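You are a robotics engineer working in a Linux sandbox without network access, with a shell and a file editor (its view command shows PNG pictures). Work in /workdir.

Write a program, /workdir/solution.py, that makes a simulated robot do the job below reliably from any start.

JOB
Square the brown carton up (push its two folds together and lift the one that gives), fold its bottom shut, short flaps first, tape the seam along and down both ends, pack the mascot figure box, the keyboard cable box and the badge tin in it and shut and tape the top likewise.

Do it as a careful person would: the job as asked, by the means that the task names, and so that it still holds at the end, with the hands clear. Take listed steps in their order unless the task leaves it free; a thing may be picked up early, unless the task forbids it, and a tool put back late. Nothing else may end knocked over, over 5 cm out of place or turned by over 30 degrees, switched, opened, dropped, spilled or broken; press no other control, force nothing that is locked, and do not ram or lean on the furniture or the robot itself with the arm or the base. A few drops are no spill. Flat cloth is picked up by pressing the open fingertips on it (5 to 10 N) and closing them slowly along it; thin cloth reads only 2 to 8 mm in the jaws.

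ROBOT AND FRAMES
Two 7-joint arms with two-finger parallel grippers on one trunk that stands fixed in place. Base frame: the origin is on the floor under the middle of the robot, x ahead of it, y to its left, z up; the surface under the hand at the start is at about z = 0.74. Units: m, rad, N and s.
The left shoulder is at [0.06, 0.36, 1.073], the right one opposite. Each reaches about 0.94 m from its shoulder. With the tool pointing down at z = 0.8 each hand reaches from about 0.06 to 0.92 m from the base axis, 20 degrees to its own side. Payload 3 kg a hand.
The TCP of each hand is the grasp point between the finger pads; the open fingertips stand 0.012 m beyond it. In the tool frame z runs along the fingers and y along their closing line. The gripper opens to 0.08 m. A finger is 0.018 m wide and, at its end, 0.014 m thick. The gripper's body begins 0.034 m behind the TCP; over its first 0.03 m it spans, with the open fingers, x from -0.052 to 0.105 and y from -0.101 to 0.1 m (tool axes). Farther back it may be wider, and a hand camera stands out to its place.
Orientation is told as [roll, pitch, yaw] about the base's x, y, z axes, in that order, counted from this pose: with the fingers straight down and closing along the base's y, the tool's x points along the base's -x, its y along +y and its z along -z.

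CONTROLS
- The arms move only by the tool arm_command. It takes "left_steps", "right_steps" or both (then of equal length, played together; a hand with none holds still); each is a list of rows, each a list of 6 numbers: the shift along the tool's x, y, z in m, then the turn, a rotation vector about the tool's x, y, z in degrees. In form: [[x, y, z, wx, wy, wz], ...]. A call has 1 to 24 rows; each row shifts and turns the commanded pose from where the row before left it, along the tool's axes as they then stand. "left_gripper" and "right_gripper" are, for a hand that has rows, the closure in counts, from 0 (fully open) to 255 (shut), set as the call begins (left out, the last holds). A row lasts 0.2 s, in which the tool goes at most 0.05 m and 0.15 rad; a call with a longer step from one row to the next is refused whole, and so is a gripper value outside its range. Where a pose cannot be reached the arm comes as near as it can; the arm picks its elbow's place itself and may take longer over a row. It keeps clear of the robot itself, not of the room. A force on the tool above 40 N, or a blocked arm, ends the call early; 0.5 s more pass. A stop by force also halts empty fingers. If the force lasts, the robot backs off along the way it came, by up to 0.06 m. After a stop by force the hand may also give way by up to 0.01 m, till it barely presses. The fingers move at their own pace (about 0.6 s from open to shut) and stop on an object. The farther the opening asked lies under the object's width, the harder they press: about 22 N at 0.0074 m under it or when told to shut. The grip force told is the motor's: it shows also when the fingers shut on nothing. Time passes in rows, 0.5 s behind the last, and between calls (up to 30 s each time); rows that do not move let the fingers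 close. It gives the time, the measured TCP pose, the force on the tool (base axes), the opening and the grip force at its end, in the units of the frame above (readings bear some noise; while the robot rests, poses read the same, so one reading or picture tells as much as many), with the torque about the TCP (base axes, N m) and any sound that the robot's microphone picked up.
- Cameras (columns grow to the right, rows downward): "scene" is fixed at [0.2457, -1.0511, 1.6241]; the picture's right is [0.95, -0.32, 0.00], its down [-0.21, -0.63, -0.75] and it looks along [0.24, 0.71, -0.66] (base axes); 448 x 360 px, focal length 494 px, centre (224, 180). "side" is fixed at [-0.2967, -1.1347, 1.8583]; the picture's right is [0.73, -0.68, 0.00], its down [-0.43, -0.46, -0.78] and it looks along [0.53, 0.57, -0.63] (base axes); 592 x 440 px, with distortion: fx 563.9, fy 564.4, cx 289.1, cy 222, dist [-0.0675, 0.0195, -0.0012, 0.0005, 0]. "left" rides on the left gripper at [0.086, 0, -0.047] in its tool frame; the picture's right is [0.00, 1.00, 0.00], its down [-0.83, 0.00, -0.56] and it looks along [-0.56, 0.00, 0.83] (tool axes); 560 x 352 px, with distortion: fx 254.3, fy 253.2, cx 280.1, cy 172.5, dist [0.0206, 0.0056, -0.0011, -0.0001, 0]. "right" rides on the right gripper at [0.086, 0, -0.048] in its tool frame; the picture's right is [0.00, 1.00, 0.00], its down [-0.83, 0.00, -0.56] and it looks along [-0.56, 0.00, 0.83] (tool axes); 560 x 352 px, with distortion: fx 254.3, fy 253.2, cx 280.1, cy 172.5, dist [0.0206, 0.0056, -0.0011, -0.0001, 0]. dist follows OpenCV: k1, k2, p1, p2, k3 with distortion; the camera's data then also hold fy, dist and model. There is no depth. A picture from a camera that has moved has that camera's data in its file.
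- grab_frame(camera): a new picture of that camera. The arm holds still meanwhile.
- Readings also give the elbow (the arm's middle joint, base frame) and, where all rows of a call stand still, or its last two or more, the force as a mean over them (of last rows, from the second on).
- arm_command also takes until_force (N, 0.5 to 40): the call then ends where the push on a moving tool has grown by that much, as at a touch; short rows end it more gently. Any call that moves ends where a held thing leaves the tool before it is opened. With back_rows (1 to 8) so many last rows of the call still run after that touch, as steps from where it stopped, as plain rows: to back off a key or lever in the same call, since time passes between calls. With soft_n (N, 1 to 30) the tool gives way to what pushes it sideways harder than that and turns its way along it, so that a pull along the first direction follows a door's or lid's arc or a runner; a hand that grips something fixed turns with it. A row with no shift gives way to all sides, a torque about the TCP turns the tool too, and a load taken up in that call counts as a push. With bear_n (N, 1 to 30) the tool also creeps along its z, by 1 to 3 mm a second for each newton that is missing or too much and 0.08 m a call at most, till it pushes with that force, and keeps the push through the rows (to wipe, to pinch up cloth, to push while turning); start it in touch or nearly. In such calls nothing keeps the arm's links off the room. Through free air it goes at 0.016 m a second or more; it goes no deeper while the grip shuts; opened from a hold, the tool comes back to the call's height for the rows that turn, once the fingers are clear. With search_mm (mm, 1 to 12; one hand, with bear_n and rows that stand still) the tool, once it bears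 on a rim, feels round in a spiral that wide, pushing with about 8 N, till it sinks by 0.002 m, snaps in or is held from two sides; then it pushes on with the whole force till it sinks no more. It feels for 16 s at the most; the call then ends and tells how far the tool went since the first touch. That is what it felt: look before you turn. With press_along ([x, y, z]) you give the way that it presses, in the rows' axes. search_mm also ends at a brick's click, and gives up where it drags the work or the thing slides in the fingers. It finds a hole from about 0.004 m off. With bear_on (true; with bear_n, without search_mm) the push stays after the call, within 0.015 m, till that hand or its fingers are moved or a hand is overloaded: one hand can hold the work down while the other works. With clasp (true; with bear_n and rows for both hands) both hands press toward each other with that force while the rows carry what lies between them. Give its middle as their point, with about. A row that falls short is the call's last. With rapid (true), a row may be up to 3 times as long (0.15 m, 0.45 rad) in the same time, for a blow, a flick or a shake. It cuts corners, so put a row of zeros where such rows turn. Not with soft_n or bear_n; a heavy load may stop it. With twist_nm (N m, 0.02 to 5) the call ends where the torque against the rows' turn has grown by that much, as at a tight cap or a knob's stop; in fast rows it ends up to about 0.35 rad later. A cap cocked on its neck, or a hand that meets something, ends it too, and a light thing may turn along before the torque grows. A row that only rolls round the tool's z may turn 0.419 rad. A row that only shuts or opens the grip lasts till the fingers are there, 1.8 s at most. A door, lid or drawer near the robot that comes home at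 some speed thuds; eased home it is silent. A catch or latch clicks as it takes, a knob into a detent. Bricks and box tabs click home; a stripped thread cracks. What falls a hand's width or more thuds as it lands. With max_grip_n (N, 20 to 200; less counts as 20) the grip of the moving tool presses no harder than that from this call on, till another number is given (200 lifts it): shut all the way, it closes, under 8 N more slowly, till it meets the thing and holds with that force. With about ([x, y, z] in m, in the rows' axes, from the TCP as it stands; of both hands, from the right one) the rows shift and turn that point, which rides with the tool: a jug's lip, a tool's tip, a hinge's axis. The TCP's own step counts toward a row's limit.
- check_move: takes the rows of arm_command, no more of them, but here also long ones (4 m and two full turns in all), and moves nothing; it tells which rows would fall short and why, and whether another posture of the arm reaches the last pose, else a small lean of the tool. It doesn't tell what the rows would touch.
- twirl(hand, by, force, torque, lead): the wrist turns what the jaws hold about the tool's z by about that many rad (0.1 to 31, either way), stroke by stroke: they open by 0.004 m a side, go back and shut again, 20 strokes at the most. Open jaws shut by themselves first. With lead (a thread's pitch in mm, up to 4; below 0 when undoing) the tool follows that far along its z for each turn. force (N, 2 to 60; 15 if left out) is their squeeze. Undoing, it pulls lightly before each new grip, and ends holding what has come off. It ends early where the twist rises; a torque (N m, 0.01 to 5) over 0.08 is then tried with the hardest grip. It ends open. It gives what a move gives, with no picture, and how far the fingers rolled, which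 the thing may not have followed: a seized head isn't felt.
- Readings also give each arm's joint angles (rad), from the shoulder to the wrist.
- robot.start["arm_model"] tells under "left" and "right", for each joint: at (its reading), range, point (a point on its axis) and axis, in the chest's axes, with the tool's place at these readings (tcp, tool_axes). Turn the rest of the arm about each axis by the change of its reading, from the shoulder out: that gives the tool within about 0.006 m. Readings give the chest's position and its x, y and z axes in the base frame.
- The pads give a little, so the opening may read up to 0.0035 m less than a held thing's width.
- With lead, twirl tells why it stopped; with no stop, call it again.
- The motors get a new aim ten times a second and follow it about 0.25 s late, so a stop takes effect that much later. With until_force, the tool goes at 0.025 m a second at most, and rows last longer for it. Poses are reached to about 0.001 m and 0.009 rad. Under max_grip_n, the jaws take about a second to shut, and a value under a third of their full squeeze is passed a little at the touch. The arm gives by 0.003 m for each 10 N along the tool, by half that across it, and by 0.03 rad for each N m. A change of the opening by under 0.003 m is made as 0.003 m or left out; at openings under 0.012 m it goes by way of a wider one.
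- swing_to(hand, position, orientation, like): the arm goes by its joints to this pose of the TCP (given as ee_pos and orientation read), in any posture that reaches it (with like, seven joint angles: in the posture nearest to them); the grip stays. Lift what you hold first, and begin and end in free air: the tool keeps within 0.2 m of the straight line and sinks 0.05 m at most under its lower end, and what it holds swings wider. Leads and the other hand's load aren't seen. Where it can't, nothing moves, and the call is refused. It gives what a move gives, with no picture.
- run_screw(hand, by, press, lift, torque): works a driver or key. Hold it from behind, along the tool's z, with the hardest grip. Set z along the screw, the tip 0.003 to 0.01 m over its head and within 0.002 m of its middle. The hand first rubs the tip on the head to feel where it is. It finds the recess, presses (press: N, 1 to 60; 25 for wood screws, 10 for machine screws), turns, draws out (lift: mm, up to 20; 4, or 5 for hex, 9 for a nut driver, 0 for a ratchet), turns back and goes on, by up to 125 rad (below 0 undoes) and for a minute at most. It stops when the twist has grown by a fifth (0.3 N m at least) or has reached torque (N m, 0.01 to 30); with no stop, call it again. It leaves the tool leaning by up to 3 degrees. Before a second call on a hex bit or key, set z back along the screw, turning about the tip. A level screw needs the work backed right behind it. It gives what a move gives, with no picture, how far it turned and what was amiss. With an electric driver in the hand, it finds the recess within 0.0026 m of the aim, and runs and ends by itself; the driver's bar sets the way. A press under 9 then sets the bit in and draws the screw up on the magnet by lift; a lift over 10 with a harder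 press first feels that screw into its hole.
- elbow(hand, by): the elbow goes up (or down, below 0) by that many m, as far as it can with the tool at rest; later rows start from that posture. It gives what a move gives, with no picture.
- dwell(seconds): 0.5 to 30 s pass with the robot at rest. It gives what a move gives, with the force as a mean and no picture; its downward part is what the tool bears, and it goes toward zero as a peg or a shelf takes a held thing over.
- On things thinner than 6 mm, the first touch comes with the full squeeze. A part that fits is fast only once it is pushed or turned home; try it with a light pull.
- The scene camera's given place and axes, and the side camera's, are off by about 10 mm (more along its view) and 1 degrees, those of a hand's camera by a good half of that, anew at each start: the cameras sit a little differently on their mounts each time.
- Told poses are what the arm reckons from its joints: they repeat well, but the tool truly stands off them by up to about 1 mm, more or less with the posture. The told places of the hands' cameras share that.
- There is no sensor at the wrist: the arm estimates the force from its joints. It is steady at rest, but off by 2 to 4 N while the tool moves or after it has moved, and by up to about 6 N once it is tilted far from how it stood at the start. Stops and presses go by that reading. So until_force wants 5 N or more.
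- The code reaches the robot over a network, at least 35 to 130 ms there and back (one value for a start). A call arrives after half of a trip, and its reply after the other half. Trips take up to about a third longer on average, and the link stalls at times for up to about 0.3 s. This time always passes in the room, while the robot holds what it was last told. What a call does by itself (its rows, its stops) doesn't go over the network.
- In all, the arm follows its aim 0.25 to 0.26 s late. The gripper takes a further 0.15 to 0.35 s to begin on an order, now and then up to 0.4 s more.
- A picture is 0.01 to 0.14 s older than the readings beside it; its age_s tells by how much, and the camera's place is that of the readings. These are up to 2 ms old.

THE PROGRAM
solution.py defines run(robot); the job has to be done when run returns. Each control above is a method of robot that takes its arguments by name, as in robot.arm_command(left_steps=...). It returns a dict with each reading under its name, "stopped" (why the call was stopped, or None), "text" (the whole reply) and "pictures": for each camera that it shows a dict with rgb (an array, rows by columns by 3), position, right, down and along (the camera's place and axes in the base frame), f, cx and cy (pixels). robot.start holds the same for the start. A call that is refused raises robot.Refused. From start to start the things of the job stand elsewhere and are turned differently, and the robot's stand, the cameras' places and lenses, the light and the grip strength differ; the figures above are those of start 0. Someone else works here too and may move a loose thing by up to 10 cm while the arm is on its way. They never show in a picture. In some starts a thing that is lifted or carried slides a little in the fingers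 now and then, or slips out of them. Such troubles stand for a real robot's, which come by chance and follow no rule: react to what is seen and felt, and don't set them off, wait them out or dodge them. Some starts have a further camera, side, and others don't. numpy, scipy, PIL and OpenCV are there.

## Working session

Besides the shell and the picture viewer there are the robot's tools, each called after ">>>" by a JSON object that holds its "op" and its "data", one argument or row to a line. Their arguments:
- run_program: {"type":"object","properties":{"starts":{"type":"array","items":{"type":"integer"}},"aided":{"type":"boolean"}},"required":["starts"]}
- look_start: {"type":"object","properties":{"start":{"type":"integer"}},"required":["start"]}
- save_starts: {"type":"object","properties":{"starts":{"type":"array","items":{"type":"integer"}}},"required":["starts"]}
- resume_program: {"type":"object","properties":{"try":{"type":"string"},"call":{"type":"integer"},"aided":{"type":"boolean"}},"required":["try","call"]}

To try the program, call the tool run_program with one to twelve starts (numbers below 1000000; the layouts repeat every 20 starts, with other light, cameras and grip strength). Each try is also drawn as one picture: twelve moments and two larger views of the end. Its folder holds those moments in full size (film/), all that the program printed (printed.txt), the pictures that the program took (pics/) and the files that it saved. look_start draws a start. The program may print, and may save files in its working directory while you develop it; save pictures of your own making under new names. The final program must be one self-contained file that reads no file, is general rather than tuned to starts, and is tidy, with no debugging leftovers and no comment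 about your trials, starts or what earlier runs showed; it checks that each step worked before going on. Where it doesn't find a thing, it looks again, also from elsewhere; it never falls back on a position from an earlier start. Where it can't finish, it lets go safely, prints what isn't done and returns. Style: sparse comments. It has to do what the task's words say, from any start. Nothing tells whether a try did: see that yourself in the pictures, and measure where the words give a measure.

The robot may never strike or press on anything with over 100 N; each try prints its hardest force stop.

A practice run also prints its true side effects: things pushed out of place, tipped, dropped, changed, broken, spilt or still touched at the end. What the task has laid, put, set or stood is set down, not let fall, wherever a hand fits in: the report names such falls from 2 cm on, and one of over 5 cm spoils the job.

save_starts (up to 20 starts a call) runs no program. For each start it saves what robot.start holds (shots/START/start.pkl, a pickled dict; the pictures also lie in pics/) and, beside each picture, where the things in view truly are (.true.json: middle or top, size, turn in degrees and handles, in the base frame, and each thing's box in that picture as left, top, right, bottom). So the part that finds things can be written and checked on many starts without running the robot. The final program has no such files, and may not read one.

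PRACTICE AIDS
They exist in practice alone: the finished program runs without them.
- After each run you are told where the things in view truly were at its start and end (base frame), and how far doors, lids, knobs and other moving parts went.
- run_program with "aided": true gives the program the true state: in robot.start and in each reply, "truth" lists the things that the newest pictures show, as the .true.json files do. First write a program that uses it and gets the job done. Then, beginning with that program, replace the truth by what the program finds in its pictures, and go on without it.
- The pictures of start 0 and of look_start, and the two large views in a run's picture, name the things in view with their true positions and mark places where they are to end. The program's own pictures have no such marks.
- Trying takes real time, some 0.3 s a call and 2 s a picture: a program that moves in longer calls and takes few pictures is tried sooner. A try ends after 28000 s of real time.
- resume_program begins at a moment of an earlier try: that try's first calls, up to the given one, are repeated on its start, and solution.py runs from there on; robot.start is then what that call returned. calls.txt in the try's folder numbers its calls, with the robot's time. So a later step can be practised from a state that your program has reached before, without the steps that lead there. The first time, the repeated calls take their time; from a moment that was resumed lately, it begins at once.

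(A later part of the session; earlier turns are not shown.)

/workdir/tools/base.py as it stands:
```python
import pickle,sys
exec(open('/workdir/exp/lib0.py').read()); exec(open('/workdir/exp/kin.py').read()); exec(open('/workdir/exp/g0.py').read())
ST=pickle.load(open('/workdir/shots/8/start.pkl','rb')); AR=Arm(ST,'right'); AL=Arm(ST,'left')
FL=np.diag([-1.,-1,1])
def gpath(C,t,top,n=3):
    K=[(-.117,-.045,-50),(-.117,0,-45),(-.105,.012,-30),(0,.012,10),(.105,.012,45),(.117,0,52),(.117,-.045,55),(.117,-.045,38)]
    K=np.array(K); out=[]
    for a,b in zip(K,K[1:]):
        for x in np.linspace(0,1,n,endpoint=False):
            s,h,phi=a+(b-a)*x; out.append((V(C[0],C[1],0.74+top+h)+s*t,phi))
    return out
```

```bash
cd /workdir; ls; wc -l src/*.py exp/*.py tools/*
```

```text
__pycache__
exp
mk.sh
pics
runs
shots
solution.py
src
start0
tools
v
   184 src/base.py
    35 src/dev.py
   228 src/shapes.py
   432 src/steps.py
    46 src/stub.py
    11 src/sv.py
    23 exp/e1.py
    19 exp/e10.py
    52 exp/e11.py
    31 exp/e12.py
    44 exp/e13.py
    27 exp/e14.py
    19 exp/e15.py
    28 exp/e16.py
    28 exp/e17.py
    14 exp/e18.py
    10 exp/e19.py
    18 exp/e2.py
    14 exp/e20.py
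    17 exp/e21.py
    27 exp/e22.py
    17 exp/e23.py
     8 exp/e24.py
    22 exp/e25.py
    11 exp/e26.py
    11 exp/e3.py
    27 exp/e4.py
    18 exp/e5.py
    25 exp/e6.py
    11 exp/e7.py
    15 exp/e8.py
    35 exp/e9.py
    36 exp/f1.py
    22 exp/f2.py
    25 exp/g0.py
    68 exp/kin.py
   119 exp/lib0.py
     8 exp/m1.py
    32 exp/m2.py
    12 exp/o1.py
    20 exp/p1.py
    21 exp/p2.py
    29 exp/p3.py
    28 exp/r1.py
     8 exp/s1.py
    23 exp/t1.py
    19 exp/t2.py
    50 exp/t3.py
    46 tools/ba0.py
    11 tools/base.py
    54 tools/clear.py
     4 tools/env.py
    25 tools/geo.py
     9 tools/last.py
    18 tools/lay.py
    30 tools/map.py
    61 tools/mock.py
    16 tools/mont.py
     3 tools/n.sh
    24 tools/plan0.py
    11 tools/r11.py
    28 tools/reach.py
     6 tools/reach10.py
    29 tools/reach2.py
    11 tools/reach3.py
    13 tools/reach4.py
    13 tools/reach5.py
    10 tools/reach6.py
    15 tools/reach7.py
    20 tools/reach8.py
    18 tools/reach9.py
     7 tools/res.sh
  2509 total
```

```bash
cd /workdir; cat src/base.py; cat src/shapes.py
```

```text
"""Squares a flat carton up, shuts and tapes its bottom, packs three things, shuts and tapes its top."""
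import cv2
import numpy as np
from scipy.optimize import least_squares
from scipy.spatial.transform import Rotation

X, Y, Z = np.eye(3)
HANDS = ('left', 'right')
SIDE = {'left': 1, 'right': -1}
DOWN = np.diag([-1.0, 1.0, -1.0])
TIP = 0.012
OPEN, SHUT = 0, 255
EASY_POSTURE = (0, 0, 0, 2.2, 0, 1, 0)


class Trouble(Exception):
    pass


# ---------------------------------------------------------------- geometry

def vec(*values):
    return np.array(values, float)


def unit(v):
    return v / np.linalg.norm(v)


def cos(deg):
    return np.cos(np.radians(deg))


def sin(deg):
    return np.sin(np.radians(deg))


def rot(axis, deg):
    return Rotation.from_rotvec(unit(axis) * np.radians(deg)).as_matrix()


def heading(deg):
    return vec(cos(deg), sin(deg), 0)


def bearing(v):
    return np.degrees(np.arctan2(v[1], v[0]))


def wrap(deg, period=360):
    return (deg + period / 2) % period - period / 2


def frame(z, x=None, y=None):
    z = unit(z)
    x = unit(np.cross(y, z) if x is None else x - z * (x @ z))
    return np.column_stack([x, np.cross(z, x), z])


def down(yaw=0):
    return rot(Z, yaw) @ DOWN


def lean(toward, deg, camera=1):
    """Tool pointing down, its wrist leaning `toward`; the camera on that side (1) or opposite (-1)."""
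    return frame(-cos(deg) * Z - sin(deg) * toward, x=camera * (cos(deg) * toward - sin(deg) * Z))


def touching(point, normal, R):
    """Pose in which the fingertips' foremost edge lies on a surface."""
    return point - R @ vec(-0.009 * np.clip(8 * normal @ R[:, 0], -1, 1), 0, TIP), R


def shifted(pose, by):
    return pose[0] + by, pose[1]


def between(a, b, n):
    turn = Rotation.from_matrix(a[1].T @ b[1]).as_rotvec()
    return [(a[0] + (b[0] - a[0]) * k, a[1] @ Rotation.from_rotvec(turn * k).as_matrix())
            for k in np.arange(1, n + 1) / n]


def ramp(keys, steps):
    """Rows of numbers through the keys, no column changing by more than its step."""
    keys = np.array(keys, float)
    out = [keys[0]]
    for a, b in zip(keys, keys[1:]):
        n = max(1, int(np.ceil(np.max(np.abs(b - a) / steps))))
        out += [a + (b - a) * k / n for k in range(1, n + 1)]
    return out


def counts(opening):
    return int(round(255 * (1 - opening / 0.08)))


# ---------------------------------------------------------------- the arms

class Arms:
    def __init__(self, robot):
        self.robot = robot
        self.now = robot.start
        self.heard = ''
        self.aim = {h: self.pose(h) for h in HANDS}

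    def pose(self, hand):
        R = Rotation.from_euler('xyz', self.now[hand + '_orientation']).as_matrix() @ DOWN
        return vec(*self.now[hand + '_ee_pos']), R

    def force(self, hand):
        return vec(*self.now[hand + '_force'])

    def width(self, hand):
        return self.now[hand + '_width']

    def call(self, name, **args):
        reply = getattr(self.robot, name)(**args)
        if 'left_ee_pos' in reply:
            self.now = reply
        self.heard += str(reply.get('heard', ''))
        return reply

    def rows(self, start, poses):
        out = []
        for (p0, R0), (p1, R1) in zip([start] + poses, poses):
            turn = Rotation.from_matrix(R0.T @ R1).as_rotvec(degrees=True)
            out.append([float(v) for v in np.r_[R0.T @ (p1 - p0), turn]])
        return out

    def move(self, step=0.045, grip=None, must=True, left=None, right=None, **options):
        """Takes the hands together through their poses; tells whether they got to the end."""
        goals = {h: g if isinstance(g, list) else [g] for h, g in zip(HANDS, (left, right)) if g is not None}
        paths = {h: [self.aim[h]] for h in goals}
        for k in range(max(map(len, goals.values()))):
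            legs = {h: (paths[h][-1], g[min(k, len(g) - 1)]) for h, g in goals.items()}
            n = max(max(np.linalg.norm(b[0] - a[0]) / step, Rotation.from_matrix(a[1].T @ b[1]).magnitude() / 0.14)
                    for a, b in legs.values())
            for h, (a, b) in legs.items():
                paths[h] += between(a, b, max(1, int(np.ceil(n - 1e-6))))
        for i in range(1, len(next(iter(paths.values()))), 24):
            args = {h + '_steps': self.rows(p[i - 1], p[i:i + 24]) for h, p in paths.items()}
            args.update({h + '_gripper': g for h, g in (grip or {}).items()})
            reply = self.call('arm_command', **args, **options)
            why = reply['stopped'] or next((k for k in reply if 'out of reach' in k), None)
            for h, p in paths.items():
                self.aim[h] = self.pose(h) if why else p[i:i + 24][-1]
            if why and must:
                raise Trouble(why)
            if why:
                return False
        return True

    def play(self, moments, step=0.045, **options):
        return self.move(step, **{h: [m[h] for m in moments] for h in moments[0]}, **options)

    def lag(self, hand, point=vec(0, 0, 0)):
        """How far what the hand touches keeps a point of it from its aim."""
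        (p, R), (aim, aim_R) = self.pose(hand), self.aim[hand]
        return p - aim + (R - aim_R) @ point

    def rise(self, height, *hands):
        low = {h: (vec(*self.aim[h][0][:2], height), self.aim[h][1]) for h in hands or HANDS if self.aim[h][0][2] < height}
        if low:
            self.move(**low)

    def grip(self, **closure):
        self.move(grip=closure, **{h: [self.aim[h]] * 2 for h in closure})

    def shift(self, step=0.045, **by):
        return self.move(step, **{h: shifted(self.aim[h], d) for h, d in by.items()})

    def swing(self, hand, pose, like=EASY_POSTURE):
        angles = Rotation.from_matrix(pose[1] @ DOWN).as_euler('xyz')
        reply = self.call('swing_to', hand=hand, position=[float(v) for v in pose[0]],
                          orientation=[float(v) for v in angles], like=[float(v) for v in like])
        self.aim[hand] = self.pose(hand) if reply['stopped'] else pose
        if reply['stopped']:
            raise Trouble(reply['stopped'])

    def untwist(self):
        for h in HANDS:
            if (np.abs(self.now[h + '_joint angles'][:5:2]) > (0.8, 1.2, 1.5)).any():
                self.swing(h, self.aim[h])


# ---------------------------------------------------------------- the things, and the hands' poses on them

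TABLE = 0.74
HALF_LONG, HALF_WIDE, WALL, FLAP, BOARD = 0.105, 0.075, 0.101, 0.076, 0.0036
END, FACE = HALF_LONG + BOARD, HALF_WIDE + BOARD
HINGE = HALF_WIDE + BOARD / 2
RIM = {'bottom': 0.173, 'top': 0.099}
ITEMS = {'mascot figure box': (0.110, 0.052, 0.042), 'keyboard cable box': (0.100, 0.050, 0.032),
         'badge tin': (0.054, 0.054, 0.030)}
TRAY = (0.150, 0.300, 0.006)
ROLL, ROLLER, GUN_GRIP = vec(0.035, 0.011), vec(0.1415, -0.049), vec(-0.052, -0.016)
GUN_LEAN, ROLLER_RADIUS = -16, 0.012


class Place:
    """A spot on the table with a heading u; v is to the left of u."""

    def __init__(self, x, y, yaw):
        self.x, self.y, self.yaw = x, y, yaw
        self.u, self.v = heading(yaw), heading(yaw + 90)
        self.spot = np.array([[x, y, yaw]], float)

    def at(self, u=0, v=0, z=0):
        return vec(self.x, self.y, TABLE + z) + u * self.u + v * self.v

    def moved(self, u=0, v=0, turn=0):
        return Place(*self.at(u, v)[:2], self.yaw + turn)

    def toward(self, other, k):
        return Place(self.x + k * (other.x - self.x), self.y + k * (other.y - self.y),
                     self.yaw + k * wrap(other.yaw - self.yaw))

    def gap(self, other):
        return np.hypot(self.x - other.x, self.y - other.y) + 0.002 * abs(wrap(self.yaw - other.yaw))


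ORIGIN = Place(0, 0, 0)


CAMERA_AT = vec(0.086, 0, -0.0475)
CAMERA_AXES = np.column_stack([Y, unit(vec(-0.8264, 0, -0.563)), unit(vec(-0.563, 0, 0.8264))])


def viewing(eye, target, yaw):
    """Hand pose that puts its camera at eye, looking at target, the hand turned by yaw."""
    along = unit(target - eye)
    right = heading(yaw + 90)
    right = unit(right - along * (right @ along))
    R = np.column_stack([right, np.cross(along, right), along]) @ CAMERA_AXES.T
    return eye - R @ CAMERA_AT, R


def on_flat(spot, height):
    """Both hands upright, either side of a spot whose heading runs from the left hand to the right."""
    return {h: touching(spot.at(-0.1 * s, 0, 2 * BOARD + height), Z, lean(-s * spot.u, 0)) for h, s in SIDE.items()}


def squeeze(flat, angle, rock, left_lean, right_lean, press):
    """Hands on the two folds of the carton, opened by angle and rocked onto its lower crease."""
    crease, u = flat.at(0.03, 0, 0.0033), flat.u
    press -= 0.0033 * min(1, angle / 60)
    left, right = lean(-u, left_lean), lean(u, right_lean)
    return {'left': (crease + 2 * HALF_LONG * (sin(rock) * Z - cos(rock) * u) + press * u
                     + left @ vec(0.009, 0, -0.011), left),
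            'right': (crease + 2 * HALF_WIDE * (sin(angle - rock) * Z + cos(angle - rock) * u) - press * u
                      + right @ vec(0.009, 0, -0.0085), right)}


SQUEEZE = ((2, 0, 0, -12, 0.009), (12, 0, 0, -11, 0.009), (40, 0, 0, 0, 0.002), (60, 12, 5, 0, 0.001),
           (90, 32, 12, 0, 0), (128, 54, 27, 10, 0), (133, 52, 38, 25, 0), (135, 45.6, 50, 45, 0.003))


def upend(place, height, turn, spread=0):
    """Hands on the fully squeezed carton, its middle over the place and turned toward standing."""
    angle, rock, left_lean, right_lean, press = SQUEEZE[-1]
    middle = sum(p for p, _ in squeeze(place, *SQUEEZE[-1]).values()) / 2
    ease = 250 * spread
    K = rot(-place.u, turn)
    hands = squeeze(place, angle, rock, left_lean - ease, right_lean - ease, press - spread)
    return {h: (place.at(z=height) + K @ (p - middle), K @ R) for h, (p, R) in hands.items()}


def over_near_flap(box, rim, above=0):
    return box.at(0, HINGE, rim + FLAP - 0.014 + above), lean(box.u, 0)


def on_short_flaps(box, rim, inward, height):
    """One open finger of each hand on a short flap."""
    hands = {}
    for h, s in SIDE.items():
        R = rot(box.v, 10 * s) @ frame(-Z, y=box.u)
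        hands[h] = box.at(s * (0.107 - inward), 0, rim + height) - R @ vec(0, -s * 0.04, TIP), R
    return hands


def across_short_flaps(box, rim, height):
    return touching(box.at(0, 0.03, rim + height), Z, lean(box.v, 0))


def pinching_long_flap(box, rim, hand, angle, back=0):
    """The left hand takes the far flap, the right hand the near one, each from its own end."""
    s = SIDE[hand]
    K = rot(box.u, -s * angle)
    return box.at(0, -s * HINGE, rim + 0.004) + K @ (0.062 * Z + s * (0.093 + back) * box.u), K @ lean(s * box.u, 72, -1)


def on_seam(box, rim, along, height):
    return touching(box.at(along, 0, rim + 0.006 + height), Z, lean(box.u, 12))


def on_lid(box, rim, height):
    return box.at(-0.015, 0, rim + 0.006 + TIP + height), rot(box.v, 8) @ down(box.yaw + 130)


def gun_in_hand(roller, forward, tilt):
    """Hand pose with the gun's roller at a point and its handle tilted toward the travel."""
    u, v = -cos(tilt) * Z - sin(tilt) * forward, sin(tilt) * Z - cos(tilt) * forward
    du, dv = GUN_GRIP - ROLLER
    return roller + du * u + dv * v, frame(sin(GUN_LEAN) * u - cos(GUN_LEAN) * np.cross(u, v), y=v)


def on_gun(gun, above=0):
    return gun.at(*GUN_GRIP, 0.031 + above), frame(sin(GUN_LEAN) * gun.u - cos(GUN_LEAN) * Z, y=gun.v)


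def clasp(place, height, roll, left_gap, right_gap):
    """Fingertips on both end walls: the left pair turns the carton, the right tip is its pivot."""
    point, u = place.at(z=height), place.u
    pivot = lean(rot(Z, 8) @ -u, 77, -1)
    corner = vec(0.009, 0.008 * np.sign(pivot[:, 1] @ u), TIP)
    return {'left': touching(point + (END + left_gap) * u, u, rot(u, roll) @ lean(u, 77, -1)),
            'right': (point - (END + right_gap) * u - pivot @ corner, pivot)}


def on_item(item, slant, depth, yaw, above=0):
    place, size, base = item
    return place.at(z=base + size[2] - depth + above) + (size[0] / 2 - 0.013) * heading(yaw) * (slant > 0), lean(heading(yaw), slant)


def in_box(box, tilt, along, height):
    """The near flap passes between the hand and its camera."""
    return box.at(along, HINGE - 0.038, height), rot(-box.v, tilt) @ rot(box.u, 18) @ frame(-Z, y=box.u)


# ---------------------------------------------------------------- room on the table

def lattice(low, high, step=0.02):
    axes = [np.linspace(a, b, 1 + int(np.ceil((b - a) / step))) for a, b in zip(low, high)]
    return np.stack(np.meshgrid(*axes), -1).reshape(-1, len(axes))


HAND_POINTS = np.vstack([lattice(*corners) for corners in (
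    ((-0.009, -0.04, -0.034), (0.009, 0.04, TIP)), ((-0.022, -0.1, -0.034), (0.022, 0.1, -0.034)),
    ((-0.03, -0.1, -0.1), (0.03, 0.1, -0.046)),
    ((-0.052, -0.017, -0.08), (-0.04, 0.017, -0.042)), ((0.072, -0.02, -0.075), (0.108, 0.02, -0.042)),
    ((-0.04, -0.04, -0.3), (0.04, 0.04, -0.11)))])


def hand_points(*poses):
    poses = [q for pose in poses for q in (pose.values() if isinstance(pose, dict) else [pose])]
    return np.vstack([p + HAND_POINTS @ R.T for p, R in poses])


def outline(half_u, half_v):
    points = lattice((-half_u, -half_v, TABLE + 0.003), (half_u, half_v, TABLE + 0.003))
    return points[(np.abs(points[:, :2]) > vec(half_u, half_v) - 0.001).any(1)]


def underside(*clouds):
    points = np.vstack(clouds)
    points = points[np.argsort(points[:, 2])]
    return points[np.unique(np.round(points[:, :2] / 0.012), axis=0, return_index=True)[1]]


def solid(place, size, base=0, radius=0, tilt=0):
    R = np.column_stack([place.u, place.v, Z]) @ rot(X, tilt)
    return place.at(z=base) + R[:, 2] * size[2] / 2, R, vec(*size) / 2 - vec(radius, radius, 0), radius


def gun_solids(gun):
    return [solid(gun.moved(-0.088, -0.016), (0.13, 0.02, 0.044)), solid(gun.moved(*ROLL), (0.108, 0.108, 0.055), radius=0.054),
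            solid(gun.moved(0.11, -0.035), (0.09, 0.055, 0.056))]


def leaflet_solid(foot):
    return solid(foot.moved(0, 0.002), (0.42, 0.004, 0.285), tilt=-20)


def item_solid(name, place, size, base):
    return solid(place, size, base, size[0] / 2 if 'tin' in name else 0)


def distance(points, solids):
    least = np.full(points.shape[:-1], 1.0, np.float32)
    for centre, R, half, radius in solids:
        q = np.abs((points - centre.astype(np.float32)) @ R.astype(np.float32)) - half.astype(np.float32)
        side = np.hypot(np.maximum(q[..., 0], 0), np.maximum(q[..., 1], 0)) + np.minimum(q[..., :2].max(-1), 0) - radius
        least = np.minimum(least, np.hypot(np.maximum(side, 0), np.maximum(q[..., 2], 0))
                           + np.minimum(np.maximum(side, q[..., 2]), 0))
    return least


def spread(points, spots):
    """Points given about the origin, as they lie at each spot (x, y, yaw)."""
    c, s = cos(spots[:, 2:]), sin(spots[:, 2:])
    x, y, z = points.T
    return np.stack(np.broadcast_arrays(spots[:, :1] + c * x - s * y, spots[:, 1:2] + s * x + c * y, z), -1)


def room(shape, spots, solids):
    parts = np.array_split(spots, 1 + len(spots) // 200)
    return np.concatenate([distance(spread(shape, part).astype(np.float32), solids).min(1) for part in parts])


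def leeway(moments, spots=ORIGIN.spot):
    """How far the wrists stay from being too near to, or too far from, their shoulders."""
    spans = []
    for h, (p, R) in [hand for moment in moments for hand in moment.items()]:
        tcp, wrist = spread(np.array([p, p - 0.207 * R[:, 2]]), spots).transpose(1, 0, 2)
        axis, arm = (tcp - wrist) / 0.207, wrist - vec(0.06, 0.36 * SIDE[h], 1.073)
        spans.append(np.hypot((arm * axis).sum(1), np.linalg.norm(np.cross(arm, axis), axis=1) - 0.088))
    return np.minimum(np.min(spans, 0) - 0.24, 0.7 - np.max(spans, 0))


def in_reach(moments, spots):
    return spots[leeway(moments, spots) > 0]
```

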